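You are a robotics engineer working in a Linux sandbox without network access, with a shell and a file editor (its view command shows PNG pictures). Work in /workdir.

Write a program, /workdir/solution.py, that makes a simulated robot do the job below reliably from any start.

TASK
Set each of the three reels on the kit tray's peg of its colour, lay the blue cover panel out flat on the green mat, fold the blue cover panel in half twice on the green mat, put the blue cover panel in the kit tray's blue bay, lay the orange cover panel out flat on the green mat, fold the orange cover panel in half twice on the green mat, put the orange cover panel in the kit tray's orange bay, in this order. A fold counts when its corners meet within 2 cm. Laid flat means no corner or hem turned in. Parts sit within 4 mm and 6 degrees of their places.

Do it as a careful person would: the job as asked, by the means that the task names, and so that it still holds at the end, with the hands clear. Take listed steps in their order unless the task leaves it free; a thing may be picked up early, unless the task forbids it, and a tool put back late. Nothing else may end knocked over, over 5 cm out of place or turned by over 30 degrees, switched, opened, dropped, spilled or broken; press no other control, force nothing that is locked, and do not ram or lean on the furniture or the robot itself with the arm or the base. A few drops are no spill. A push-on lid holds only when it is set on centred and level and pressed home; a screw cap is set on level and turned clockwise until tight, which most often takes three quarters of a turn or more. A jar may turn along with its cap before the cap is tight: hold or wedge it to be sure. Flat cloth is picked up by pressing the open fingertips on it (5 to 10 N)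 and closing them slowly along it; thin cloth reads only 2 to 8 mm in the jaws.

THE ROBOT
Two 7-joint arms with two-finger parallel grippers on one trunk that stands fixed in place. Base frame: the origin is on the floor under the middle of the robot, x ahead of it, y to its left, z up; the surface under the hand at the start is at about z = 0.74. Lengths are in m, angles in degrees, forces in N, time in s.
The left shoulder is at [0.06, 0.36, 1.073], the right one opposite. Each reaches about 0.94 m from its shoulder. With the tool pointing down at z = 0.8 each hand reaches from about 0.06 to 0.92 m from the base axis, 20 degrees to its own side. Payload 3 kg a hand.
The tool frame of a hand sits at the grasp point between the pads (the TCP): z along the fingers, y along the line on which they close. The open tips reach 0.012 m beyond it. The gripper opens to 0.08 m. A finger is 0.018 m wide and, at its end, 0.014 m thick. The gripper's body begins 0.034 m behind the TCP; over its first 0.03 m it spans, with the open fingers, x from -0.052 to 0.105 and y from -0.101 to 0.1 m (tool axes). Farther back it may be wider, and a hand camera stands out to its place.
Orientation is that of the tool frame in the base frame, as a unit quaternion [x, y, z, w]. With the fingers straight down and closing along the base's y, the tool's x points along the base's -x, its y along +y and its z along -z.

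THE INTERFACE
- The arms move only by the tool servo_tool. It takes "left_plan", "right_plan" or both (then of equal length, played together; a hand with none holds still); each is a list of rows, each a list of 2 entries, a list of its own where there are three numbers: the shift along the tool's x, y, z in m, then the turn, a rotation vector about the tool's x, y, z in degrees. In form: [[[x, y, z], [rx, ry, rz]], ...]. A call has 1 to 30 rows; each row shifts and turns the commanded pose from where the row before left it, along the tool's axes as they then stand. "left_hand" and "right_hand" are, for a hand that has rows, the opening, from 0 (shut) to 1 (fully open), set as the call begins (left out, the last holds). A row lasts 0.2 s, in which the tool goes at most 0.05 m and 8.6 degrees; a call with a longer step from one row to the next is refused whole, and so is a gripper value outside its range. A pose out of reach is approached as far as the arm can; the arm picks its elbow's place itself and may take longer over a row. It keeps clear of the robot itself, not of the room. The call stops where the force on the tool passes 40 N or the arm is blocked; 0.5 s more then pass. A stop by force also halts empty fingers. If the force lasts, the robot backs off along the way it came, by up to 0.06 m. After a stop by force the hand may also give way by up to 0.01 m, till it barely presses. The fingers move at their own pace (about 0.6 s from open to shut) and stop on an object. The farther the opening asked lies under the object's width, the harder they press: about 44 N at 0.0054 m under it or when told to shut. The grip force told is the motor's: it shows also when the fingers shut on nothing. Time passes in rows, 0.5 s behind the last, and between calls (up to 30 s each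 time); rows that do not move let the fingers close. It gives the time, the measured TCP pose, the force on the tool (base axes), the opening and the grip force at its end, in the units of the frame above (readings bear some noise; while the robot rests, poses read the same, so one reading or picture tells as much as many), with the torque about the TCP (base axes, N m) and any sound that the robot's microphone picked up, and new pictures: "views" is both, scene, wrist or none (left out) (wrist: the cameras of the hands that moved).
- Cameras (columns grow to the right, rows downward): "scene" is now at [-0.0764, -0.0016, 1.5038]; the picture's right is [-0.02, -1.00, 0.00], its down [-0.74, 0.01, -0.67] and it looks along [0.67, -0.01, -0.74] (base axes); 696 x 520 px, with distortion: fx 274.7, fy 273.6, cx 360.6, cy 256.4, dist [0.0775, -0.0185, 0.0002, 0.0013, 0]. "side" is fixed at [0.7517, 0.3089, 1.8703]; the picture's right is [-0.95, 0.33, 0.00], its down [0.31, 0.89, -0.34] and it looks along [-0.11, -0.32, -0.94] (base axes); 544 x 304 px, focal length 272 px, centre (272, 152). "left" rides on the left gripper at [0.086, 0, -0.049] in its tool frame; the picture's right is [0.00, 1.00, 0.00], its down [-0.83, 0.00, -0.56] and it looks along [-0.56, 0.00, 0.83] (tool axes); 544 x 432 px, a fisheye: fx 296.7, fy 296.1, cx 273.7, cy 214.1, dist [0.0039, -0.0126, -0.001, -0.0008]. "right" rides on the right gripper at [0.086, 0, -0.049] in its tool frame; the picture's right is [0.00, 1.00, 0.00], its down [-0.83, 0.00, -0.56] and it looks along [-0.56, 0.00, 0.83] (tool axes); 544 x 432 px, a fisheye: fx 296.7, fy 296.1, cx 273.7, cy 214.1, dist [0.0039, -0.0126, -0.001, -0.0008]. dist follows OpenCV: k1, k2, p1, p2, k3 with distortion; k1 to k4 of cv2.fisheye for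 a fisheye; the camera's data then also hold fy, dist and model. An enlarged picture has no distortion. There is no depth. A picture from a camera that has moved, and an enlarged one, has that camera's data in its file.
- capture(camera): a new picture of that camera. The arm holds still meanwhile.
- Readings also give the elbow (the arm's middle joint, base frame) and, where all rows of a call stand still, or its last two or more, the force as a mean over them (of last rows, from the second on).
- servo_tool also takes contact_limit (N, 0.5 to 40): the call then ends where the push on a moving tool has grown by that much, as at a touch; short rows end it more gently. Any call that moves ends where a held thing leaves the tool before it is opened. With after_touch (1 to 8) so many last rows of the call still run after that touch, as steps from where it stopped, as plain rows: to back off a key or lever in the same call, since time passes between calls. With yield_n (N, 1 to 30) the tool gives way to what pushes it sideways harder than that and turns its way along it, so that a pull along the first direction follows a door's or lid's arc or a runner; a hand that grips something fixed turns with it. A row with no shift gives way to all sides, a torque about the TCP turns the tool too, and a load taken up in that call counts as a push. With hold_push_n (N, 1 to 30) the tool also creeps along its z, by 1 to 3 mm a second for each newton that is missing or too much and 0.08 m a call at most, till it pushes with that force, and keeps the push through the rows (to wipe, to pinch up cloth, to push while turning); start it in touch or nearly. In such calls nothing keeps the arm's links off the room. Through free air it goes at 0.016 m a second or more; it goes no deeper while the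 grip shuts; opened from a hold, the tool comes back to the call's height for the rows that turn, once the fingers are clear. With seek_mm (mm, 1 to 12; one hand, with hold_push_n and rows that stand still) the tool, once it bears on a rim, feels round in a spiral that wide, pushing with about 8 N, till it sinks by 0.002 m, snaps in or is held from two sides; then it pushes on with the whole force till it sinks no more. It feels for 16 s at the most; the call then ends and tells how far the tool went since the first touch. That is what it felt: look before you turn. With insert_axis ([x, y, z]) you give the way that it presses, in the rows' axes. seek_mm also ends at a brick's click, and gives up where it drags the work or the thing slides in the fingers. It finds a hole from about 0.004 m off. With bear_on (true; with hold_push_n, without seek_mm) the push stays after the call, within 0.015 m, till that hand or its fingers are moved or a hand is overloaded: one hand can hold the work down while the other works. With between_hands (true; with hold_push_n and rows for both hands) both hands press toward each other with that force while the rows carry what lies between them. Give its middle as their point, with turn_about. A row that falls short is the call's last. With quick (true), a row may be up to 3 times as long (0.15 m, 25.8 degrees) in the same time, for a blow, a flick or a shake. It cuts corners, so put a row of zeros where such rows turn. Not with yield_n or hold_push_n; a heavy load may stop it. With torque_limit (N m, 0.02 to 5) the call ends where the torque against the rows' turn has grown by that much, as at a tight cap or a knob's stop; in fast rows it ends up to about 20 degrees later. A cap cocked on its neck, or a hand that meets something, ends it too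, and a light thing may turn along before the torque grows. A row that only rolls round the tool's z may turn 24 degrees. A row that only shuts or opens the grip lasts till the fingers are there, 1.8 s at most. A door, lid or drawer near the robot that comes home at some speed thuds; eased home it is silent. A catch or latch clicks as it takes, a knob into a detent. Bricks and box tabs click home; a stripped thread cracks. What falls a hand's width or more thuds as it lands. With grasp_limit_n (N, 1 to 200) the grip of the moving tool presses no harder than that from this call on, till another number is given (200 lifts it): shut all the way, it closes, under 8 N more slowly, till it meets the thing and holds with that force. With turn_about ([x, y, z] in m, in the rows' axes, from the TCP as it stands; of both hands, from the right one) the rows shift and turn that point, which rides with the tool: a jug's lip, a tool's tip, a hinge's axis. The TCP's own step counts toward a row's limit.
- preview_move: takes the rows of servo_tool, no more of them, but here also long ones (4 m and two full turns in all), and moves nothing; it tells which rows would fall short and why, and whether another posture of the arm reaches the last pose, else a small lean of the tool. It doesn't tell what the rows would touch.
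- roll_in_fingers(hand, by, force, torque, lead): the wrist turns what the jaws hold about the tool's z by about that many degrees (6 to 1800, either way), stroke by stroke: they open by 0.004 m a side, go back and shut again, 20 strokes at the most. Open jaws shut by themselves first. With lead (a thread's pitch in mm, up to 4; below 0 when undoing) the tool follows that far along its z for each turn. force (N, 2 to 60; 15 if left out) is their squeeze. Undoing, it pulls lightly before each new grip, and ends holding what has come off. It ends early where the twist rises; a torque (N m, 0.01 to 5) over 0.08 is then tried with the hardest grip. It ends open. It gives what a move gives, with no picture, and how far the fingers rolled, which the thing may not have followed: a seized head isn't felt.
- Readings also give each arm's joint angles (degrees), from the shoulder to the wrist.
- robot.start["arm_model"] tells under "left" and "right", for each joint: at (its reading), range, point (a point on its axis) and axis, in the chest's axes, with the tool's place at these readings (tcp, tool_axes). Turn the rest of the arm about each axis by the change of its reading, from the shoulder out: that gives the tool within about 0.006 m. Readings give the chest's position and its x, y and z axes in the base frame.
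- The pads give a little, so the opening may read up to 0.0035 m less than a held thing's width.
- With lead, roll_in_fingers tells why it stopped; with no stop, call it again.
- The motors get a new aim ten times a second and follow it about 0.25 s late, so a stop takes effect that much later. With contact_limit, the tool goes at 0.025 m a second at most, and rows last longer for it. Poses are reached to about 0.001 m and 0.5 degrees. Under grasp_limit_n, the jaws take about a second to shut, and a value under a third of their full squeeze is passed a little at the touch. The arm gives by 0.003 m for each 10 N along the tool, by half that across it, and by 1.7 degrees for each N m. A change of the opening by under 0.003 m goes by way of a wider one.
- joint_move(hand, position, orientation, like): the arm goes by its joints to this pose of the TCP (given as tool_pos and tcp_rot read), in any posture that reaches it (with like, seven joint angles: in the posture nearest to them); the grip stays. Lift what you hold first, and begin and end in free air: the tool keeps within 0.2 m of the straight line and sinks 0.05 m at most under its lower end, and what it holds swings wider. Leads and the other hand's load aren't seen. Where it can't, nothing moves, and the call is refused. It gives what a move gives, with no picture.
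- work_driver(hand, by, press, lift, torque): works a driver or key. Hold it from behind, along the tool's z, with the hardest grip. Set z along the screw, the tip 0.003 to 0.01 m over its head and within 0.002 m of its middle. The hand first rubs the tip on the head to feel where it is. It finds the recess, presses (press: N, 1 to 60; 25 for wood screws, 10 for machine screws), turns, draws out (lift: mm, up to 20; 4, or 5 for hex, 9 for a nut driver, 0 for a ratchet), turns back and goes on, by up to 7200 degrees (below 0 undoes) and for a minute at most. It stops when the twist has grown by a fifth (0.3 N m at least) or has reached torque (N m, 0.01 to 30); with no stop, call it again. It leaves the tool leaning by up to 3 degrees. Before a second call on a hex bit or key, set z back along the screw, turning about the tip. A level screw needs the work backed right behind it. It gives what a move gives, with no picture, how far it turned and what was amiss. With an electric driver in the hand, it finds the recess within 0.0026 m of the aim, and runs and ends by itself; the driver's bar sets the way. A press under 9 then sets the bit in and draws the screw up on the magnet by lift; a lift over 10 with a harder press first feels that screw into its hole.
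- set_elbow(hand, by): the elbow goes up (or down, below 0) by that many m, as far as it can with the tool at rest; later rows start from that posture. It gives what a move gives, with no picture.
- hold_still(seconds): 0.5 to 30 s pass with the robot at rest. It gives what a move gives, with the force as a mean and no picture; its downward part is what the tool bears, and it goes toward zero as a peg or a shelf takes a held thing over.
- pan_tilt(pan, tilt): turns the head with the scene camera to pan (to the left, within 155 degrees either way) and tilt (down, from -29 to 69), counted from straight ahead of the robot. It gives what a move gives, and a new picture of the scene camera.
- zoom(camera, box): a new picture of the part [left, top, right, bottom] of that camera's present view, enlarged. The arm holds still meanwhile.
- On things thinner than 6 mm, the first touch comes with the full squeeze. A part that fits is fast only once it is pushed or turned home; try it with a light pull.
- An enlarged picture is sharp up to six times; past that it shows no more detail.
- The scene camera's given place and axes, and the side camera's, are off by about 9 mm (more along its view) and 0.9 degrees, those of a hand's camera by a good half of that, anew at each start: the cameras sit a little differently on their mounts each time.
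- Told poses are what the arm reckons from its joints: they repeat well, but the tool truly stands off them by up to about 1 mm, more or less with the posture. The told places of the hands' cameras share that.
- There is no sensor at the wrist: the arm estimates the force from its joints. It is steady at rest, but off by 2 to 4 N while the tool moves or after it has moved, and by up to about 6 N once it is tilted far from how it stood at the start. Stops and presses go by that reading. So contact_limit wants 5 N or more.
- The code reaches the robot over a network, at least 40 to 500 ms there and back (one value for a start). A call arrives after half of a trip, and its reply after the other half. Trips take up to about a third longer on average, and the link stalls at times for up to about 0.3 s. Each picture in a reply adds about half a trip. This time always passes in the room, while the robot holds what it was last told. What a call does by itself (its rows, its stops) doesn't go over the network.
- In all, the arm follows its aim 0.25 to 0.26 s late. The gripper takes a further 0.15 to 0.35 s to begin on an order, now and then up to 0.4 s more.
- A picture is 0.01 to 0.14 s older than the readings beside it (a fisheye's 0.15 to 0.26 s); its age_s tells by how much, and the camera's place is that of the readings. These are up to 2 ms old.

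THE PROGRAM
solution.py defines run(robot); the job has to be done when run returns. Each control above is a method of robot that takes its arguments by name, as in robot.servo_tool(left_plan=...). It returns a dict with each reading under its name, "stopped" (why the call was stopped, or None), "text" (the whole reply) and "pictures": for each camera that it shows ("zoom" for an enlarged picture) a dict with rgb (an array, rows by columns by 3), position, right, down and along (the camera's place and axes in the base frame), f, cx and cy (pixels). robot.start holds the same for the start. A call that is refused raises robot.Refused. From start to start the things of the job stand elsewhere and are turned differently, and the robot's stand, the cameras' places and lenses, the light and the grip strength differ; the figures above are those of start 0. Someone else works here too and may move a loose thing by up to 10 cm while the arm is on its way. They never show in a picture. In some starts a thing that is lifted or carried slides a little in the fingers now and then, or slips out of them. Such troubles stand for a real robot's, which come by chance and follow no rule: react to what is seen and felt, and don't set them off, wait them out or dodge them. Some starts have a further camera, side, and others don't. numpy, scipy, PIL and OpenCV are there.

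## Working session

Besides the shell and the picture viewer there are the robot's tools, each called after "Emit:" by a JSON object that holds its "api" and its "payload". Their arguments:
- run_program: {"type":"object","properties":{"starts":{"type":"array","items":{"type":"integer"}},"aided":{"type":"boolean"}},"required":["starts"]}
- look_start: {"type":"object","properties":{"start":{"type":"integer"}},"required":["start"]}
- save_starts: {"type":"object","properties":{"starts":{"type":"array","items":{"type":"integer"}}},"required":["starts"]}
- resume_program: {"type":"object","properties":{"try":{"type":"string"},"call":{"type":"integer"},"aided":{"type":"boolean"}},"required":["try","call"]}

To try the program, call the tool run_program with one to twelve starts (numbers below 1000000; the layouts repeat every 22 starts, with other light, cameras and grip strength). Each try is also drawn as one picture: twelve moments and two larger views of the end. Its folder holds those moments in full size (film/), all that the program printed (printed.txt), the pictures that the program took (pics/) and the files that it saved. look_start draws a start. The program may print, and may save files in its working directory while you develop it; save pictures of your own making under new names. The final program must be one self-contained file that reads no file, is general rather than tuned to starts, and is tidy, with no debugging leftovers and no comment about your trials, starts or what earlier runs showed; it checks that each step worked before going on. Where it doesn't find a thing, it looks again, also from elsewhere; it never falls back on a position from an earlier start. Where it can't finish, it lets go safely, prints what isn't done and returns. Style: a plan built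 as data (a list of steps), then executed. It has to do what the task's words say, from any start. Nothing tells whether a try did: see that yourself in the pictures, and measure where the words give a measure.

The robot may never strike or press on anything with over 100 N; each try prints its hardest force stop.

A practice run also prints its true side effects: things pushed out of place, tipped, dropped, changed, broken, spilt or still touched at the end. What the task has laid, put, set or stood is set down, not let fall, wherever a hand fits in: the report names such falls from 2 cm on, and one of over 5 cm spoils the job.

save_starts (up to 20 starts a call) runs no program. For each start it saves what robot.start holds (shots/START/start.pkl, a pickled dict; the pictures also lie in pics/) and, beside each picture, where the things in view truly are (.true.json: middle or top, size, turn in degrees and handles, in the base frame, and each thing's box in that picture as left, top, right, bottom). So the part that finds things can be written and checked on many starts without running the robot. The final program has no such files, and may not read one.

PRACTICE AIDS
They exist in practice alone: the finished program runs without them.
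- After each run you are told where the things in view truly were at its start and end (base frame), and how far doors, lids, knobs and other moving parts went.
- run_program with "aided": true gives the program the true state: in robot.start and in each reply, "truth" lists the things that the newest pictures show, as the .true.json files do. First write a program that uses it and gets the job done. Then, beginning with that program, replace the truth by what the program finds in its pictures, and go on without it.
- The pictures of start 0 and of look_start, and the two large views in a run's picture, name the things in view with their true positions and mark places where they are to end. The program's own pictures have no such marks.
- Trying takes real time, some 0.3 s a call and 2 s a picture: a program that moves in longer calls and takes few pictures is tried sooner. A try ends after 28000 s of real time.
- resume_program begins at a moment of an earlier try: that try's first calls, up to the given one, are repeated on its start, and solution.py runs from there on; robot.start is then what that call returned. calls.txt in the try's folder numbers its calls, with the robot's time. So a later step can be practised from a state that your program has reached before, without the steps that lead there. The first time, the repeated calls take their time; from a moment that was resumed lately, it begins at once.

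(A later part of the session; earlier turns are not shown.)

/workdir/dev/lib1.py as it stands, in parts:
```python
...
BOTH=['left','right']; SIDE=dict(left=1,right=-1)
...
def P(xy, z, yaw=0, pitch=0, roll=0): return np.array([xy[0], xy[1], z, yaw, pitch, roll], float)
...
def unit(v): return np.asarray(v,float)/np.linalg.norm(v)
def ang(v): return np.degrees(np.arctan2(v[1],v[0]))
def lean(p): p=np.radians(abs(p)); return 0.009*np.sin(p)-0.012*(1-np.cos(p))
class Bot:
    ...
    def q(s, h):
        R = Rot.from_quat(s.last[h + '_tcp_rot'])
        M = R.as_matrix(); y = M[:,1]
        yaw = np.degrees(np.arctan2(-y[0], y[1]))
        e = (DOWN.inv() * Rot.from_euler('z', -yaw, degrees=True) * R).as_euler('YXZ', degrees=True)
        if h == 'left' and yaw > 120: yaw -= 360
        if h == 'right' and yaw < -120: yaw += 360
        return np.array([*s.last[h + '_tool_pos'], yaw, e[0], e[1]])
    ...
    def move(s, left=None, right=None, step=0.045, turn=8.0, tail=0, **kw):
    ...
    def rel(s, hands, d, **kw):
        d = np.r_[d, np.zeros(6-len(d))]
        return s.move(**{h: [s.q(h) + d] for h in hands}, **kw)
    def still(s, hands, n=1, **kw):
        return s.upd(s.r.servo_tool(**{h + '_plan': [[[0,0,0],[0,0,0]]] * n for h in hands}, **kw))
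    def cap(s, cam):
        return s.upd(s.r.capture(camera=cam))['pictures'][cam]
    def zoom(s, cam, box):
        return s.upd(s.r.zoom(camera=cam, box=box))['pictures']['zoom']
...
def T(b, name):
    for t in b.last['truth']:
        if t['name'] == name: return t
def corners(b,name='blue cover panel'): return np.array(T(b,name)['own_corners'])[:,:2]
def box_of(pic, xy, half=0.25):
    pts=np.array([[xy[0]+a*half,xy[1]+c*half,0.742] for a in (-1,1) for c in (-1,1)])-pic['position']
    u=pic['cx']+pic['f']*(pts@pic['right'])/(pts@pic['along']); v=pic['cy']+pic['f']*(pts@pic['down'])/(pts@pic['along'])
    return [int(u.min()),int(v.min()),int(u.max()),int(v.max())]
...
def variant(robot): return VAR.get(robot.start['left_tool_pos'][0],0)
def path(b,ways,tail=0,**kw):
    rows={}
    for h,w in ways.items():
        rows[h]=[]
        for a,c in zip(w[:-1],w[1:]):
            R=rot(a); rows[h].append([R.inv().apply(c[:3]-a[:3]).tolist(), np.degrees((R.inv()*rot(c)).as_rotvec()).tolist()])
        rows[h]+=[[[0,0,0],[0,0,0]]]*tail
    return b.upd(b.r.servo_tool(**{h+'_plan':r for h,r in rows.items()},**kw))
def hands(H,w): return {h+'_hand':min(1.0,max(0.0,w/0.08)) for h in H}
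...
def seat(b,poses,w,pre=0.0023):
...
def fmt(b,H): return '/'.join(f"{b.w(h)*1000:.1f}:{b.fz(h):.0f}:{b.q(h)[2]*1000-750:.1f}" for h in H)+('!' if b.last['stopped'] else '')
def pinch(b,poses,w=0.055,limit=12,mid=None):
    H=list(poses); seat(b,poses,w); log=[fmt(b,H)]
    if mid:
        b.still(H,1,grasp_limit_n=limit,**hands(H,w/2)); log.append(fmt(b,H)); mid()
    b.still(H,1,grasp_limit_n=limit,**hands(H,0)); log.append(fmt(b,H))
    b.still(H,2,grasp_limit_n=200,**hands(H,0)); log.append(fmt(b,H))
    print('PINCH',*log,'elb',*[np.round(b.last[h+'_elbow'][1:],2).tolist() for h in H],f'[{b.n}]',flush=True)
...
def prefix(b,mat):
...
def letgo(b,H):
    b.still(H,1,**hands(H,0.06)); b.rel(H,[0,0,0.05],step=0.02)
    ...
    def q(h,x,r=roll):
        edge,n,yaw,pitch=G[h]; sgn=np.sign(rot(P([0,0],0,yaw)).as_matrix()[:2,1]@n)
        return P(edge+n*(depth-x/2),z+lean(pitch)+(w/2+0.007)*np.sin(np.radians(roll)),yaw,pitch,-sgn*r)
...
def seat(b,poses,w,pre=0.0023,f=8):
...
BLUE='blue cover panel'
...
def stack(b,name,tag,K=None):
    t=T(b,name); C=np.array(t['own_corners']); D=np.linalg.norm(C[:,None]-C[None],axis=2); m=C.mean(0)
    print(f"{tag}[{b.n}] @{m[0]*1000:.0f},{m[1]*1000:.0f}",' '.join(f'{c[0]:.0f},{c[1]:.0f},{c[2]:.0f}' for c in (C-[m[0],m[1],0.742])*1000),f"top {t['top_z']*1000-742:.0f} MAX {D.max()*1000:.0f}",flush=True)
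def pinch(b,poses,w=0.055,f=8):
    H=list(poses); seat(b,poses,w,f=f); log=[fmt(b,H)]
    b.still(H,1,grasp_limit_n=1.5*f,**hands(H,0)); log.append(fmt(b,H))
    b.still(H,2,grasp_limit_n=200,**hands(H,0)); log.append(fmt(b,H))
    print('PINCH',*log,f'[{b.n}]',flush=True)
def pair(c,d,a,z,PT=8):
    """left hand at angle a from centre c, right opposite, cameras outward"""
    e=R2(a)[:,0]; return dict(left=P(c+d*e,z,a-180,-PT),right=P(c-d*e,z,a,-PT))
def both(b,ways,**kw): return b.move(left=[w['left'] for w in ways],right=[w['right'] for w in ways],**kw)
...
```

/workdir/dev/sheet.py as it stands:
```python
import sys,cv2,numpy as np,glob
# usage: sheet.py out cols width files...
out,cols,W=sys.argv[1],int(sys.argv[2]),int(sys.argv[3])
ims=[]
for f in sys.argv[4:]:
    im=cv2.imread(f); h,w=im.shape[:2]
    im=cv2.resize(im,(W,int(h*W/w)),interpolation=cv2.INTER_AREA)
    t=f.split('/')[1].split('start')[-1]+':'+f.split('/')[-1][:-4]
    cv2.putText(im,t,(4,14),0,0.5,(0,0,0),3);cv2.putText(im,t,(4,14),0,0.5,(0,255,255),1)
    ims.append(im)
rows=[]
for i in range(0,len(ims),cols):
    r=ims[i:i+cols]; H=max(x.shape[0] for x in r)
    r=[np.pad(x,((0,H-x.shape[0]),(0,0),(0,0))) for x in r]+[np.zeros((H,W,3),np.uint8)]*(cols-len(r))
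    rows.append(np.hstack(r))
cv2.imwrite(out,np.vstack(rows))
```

```bash
cd /workdir && python3 dev/sheet.py dev/s.png 3 600 runs/040_start194/pics/{024_left,036_scene,052_zoom,063_zoom,065_zoom,068_zoom,073_zoom}.png runs/040_start194/pics/000_{scene,right}.png; cat runs/040_start194/calls.txt | cut -c1-150 | head -70
```

```text
1 3.1 s servo_tool
2 5.4 s servo_tool
3 6.5 s servo_tool
4 7.6 s servo_tool
5 9.7 s servo_tool
6 11.2 s servo_tool
7 12.7 s servo_tool
8 14.6 s servo_tool
9 15.7 s servo_tool
10 18.1 s servo_tool
11 19.2 s servo_tool
12 21.6 s set_elbow
13 22.7 s servo_tool
14 24.8 s servo_tool
15 26.3 s servo_tool
16 28.6 s servo_tool
17 29.9 s servo_tool
18 33.1 s servo_tool
19 33.3 s capture
20 35.5 s servo_tool
21 36.6 s servo_tool
22 37.7 s servo_tool
23 39.8 s servo_tool
24 41.3 s servo_tool
25 47.4 s servo_tool
26 48.5 s servo_tool
27 50.6 s servo_tool
28 50.8 s capture
29 53.5 s servo_tool
30 55.1 s servo_tool
31 56.3 s servo_tool
32 58.4 s servo_tool
33 59.9 s servo_tool
34 65.2 s servo_tool
35 66.9 s servo_tool
36 72.8 s servo_tool
37 74.5 s servo_tool
38 75.8 s servo_tool
39 79.3 s servo_tool
40 79.5 s zoom
41 81.5 s servo_tool
42 82.9 s servo_tool
43 84.0 s servo_tool
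44 86.2 s servo_tool
45 87.7 s servo_tool
46 89.3 s servo_tool
47 95.2 s servo_tool
48 96.8 s servo_tool
49 97.0 s zoom
50 99.5 s servo_tool
51 99.9 s zoom
52 103.5 s servo_tool
53 103.9 s zoom
54 105.9 s servo_tool
55 107.2 s servo_tool
56 109.6 s servo_tool
57 109.8 s zoom
```

View /workdir/dev/s.png

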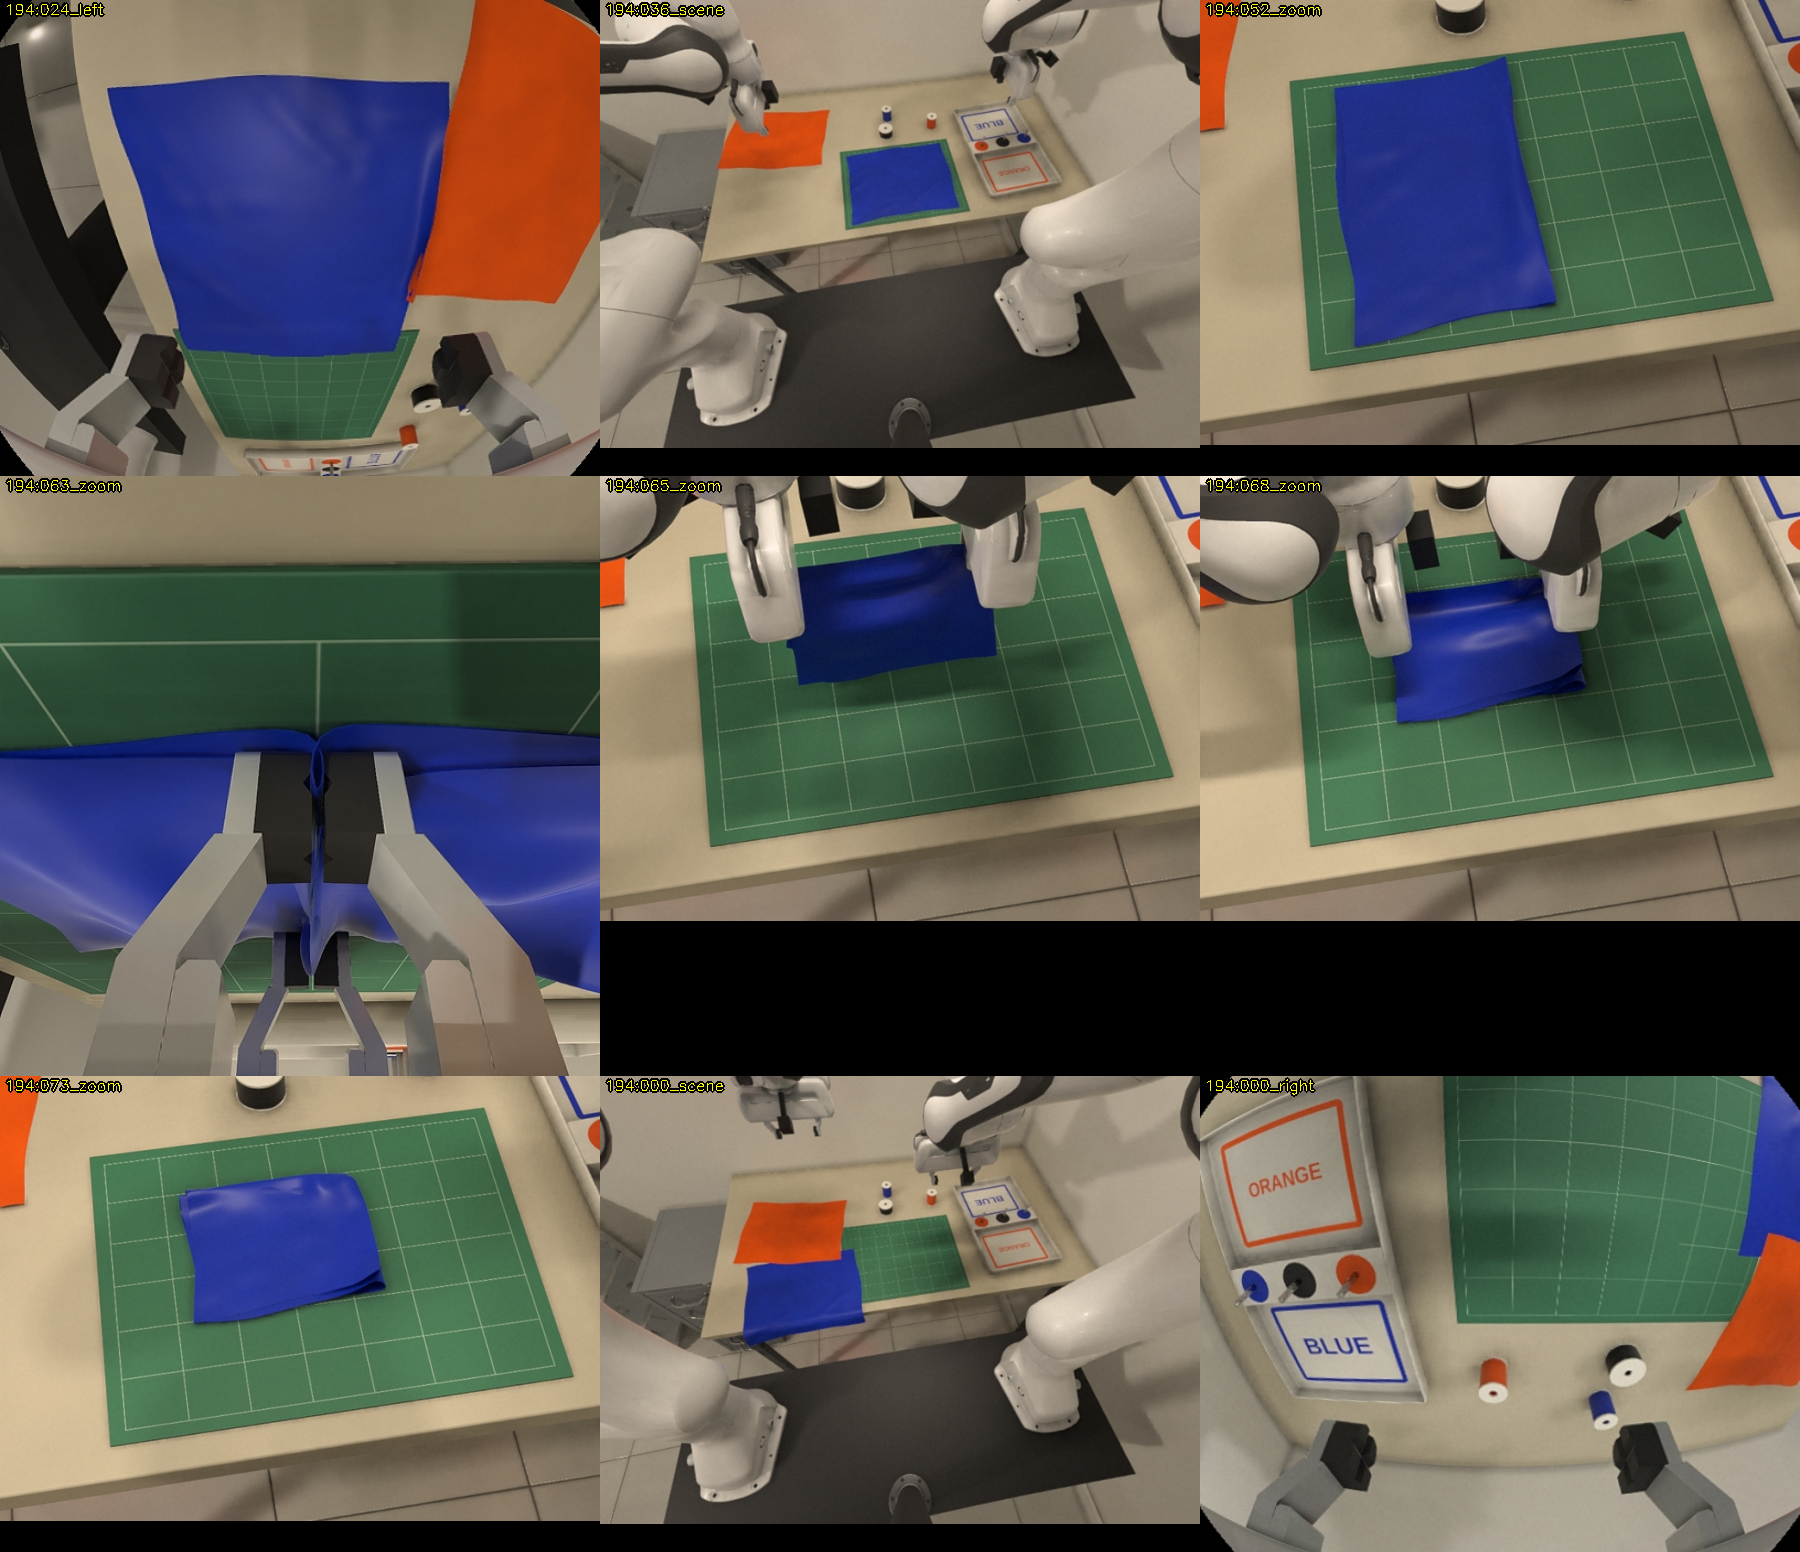

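```bash
cd /workdir && cat > dev/e15.py <<'E'
def fold1(b,mat,an=0.002,af=0.003,PT=8,name=BLUE,cy=0.0):
    C=corners(b,name); C=C[np.argsort(C[:,0])]; N=C[:2].mean(0); F=C[2:].mean(0); e=unit(F-N); n=np.array([-e[1],e[0]])
    R=F-0.006*e+af*n; L=N+0.024*e+an*n; d=np.linalg.norm(L-R)/2; z=0.7553+lean(PT); c=(L+R)/2; a=ang(L-R)%360
    both(b,[pair(c,d+0.02,a-20,0.87)])
    pinch(b,pair(c,d,a,z))
    end=mat+[0.008,cy-0.07]
    both(b,[pair(c,d,a,0.80)]+[pair(end+[0,y],d,180,z) for y,z in [(0.07,0.915),(0.21,0.92),(0.17,0.885),(0.04,0.78),(0,0.765)]],step=0.025)
    letgo(b,BOTH)
    both(b,[pair(end,d,180,0.88),pair(end+[0.03,0.06],0.27,90,0.98)])
def offs(b,tag,name=BLUE):
    t=T(b,name); C=np.array(t['own_corners'])[:,:2]; u=unit(C[2]-C[1]); n=np.array([-u[1],u[0]]); F=np.array([u,n])
    a=F@(C[0]-C[1]); c=F@(C[3]-C[2])
    print(f"{tag}[{b.n}] near {a[0]*1000:.0f},{a[1]*1000:.0f} far {c[0]*1000:.0f},{c[1]*1000:.0f} len {np.linalg.norm(C[3]-C[0])*1000:.0f}/{np.linalg.norm(C[2]-C[1])*1000:.0f} ang {ang(u):.1f} top {t['top_z']*1000-742:.0f} c1 {C[1][0]*1000:.0f},{C[1][1]*1000:.0f}",flush=True)
    return a,c,u,n,C
def trim(b,rec,box,ox=None):
    for k in range(2):
        a,c,u,n,C=offs(b,'state')
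        dy=-rec-(a[1]+c[1])/2; dth=-np.degrees((c[1]-a[1])/0.28); dx=0 if ox is None else ox-(a[0]+c[0])/2
        if abs(dy)<0.0025 and abs(dth)<1.2 and abs(dx)<0.003: return
        p=(C[0]+C[3])/2-n*0.035
        print('drag',np.round([dx*1000,dy*1000,dth],1))
        b.move(left=[P(p,0.80,ang(u)-90)],left_hand=1.0)
        seat(b,{'left':P(p,0.7562,ang(u)-90)},0.08,f=6)
        d=u*dx+n*dy; q=b.q('left')
        path(b,{'left':[q+np.array([d[0],d[1],0,dth,0,0])*i/4 for i in range(5)]},tail=1)
        b.rel(['left'],[0,0,0.1]); b.cap('left')
    offs(b,'state')
def strip(b,mat,box,PS,line,w,name=BLUE):
    C=corners(b,name); M=C.mean(0); u=unit(C[2]-C[1]); n=np.array([-u[1],u[0]]); a=ang(n)
    out=((C[[1,2]]-M)@n).mean(); off=0.009*np.cos(np.radians(PS))-0.012*np.sin(np.radians(PS))
    S=M+n*(out+0.0065-line-off); Q=M-n*0.154; c=(S+Q)/2; d=np.linalg.norm(S-Q)/2
    both(b,[pair(c,d+0.04,a,0.87,PS)])
    G=dict(left=P(S,0.7553+lean(PS),a-180,-PS),right=P(Q,0.756+lean(3),a,-3))
    seat(b,G,w); b.zoom('left',[100,150,444,432])
    b.still(BOTH,1,grasp_limit_n=12,**hands(BOTH,0)); b.still(BOTH,2,grasp_limit_n=200,**hands(BOTH,0)); print('PINCH',fmt(b,BOTH))
    b.zoom('left',[100,150,444,432]); offs(b,'pinched')
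    end=mat+[0.07,0.03]
    both(b,[pair(c,d,a,0.80,PS/2),pair(c,d,a,0.90,PS/2),pair(end-[0.1,0],d,90,0.91,PS/2)]+[pair(end-[x,0],d,90,z,PS/2) for x,z in [(0.18,0.89),(0.145,0.86),(0.035,0.778),(0,0.766)]],step=0.025)
    letgo(b,BOTH); both(b,[pair(end,d,90,0.88),pair(end,0.3,90,0.98)]); b.zoom('scene',box); stack(b,name,'fold2')
def run(robot):
    V=variant(robot); sh=[0.005,0.008,0.011][V%3]; rec=[0.005,0.008][V//6]; w=[0.055,0.045][V//3%2]; print('variant',V,sh,rec,w)
    b = Bot(robot); mat=np.array(T(b,'green mat')['top'][:2]); BOX=box_of(robot.start['pictures']['scene'],mat+[0,0.03],0.21)
    prefix(b,mat); b.cap('scene')
    fold1(b,mat,sh,sh+0.001,cy=0.02)
    b.zoom('scene',BOX)
    trim(b,rec,BOX)
    strip(b,mat,BOX,8,0.004,w)
E
cat dev/lib1.py dev/e15.py > solution.py
```

```text
(no output)
```

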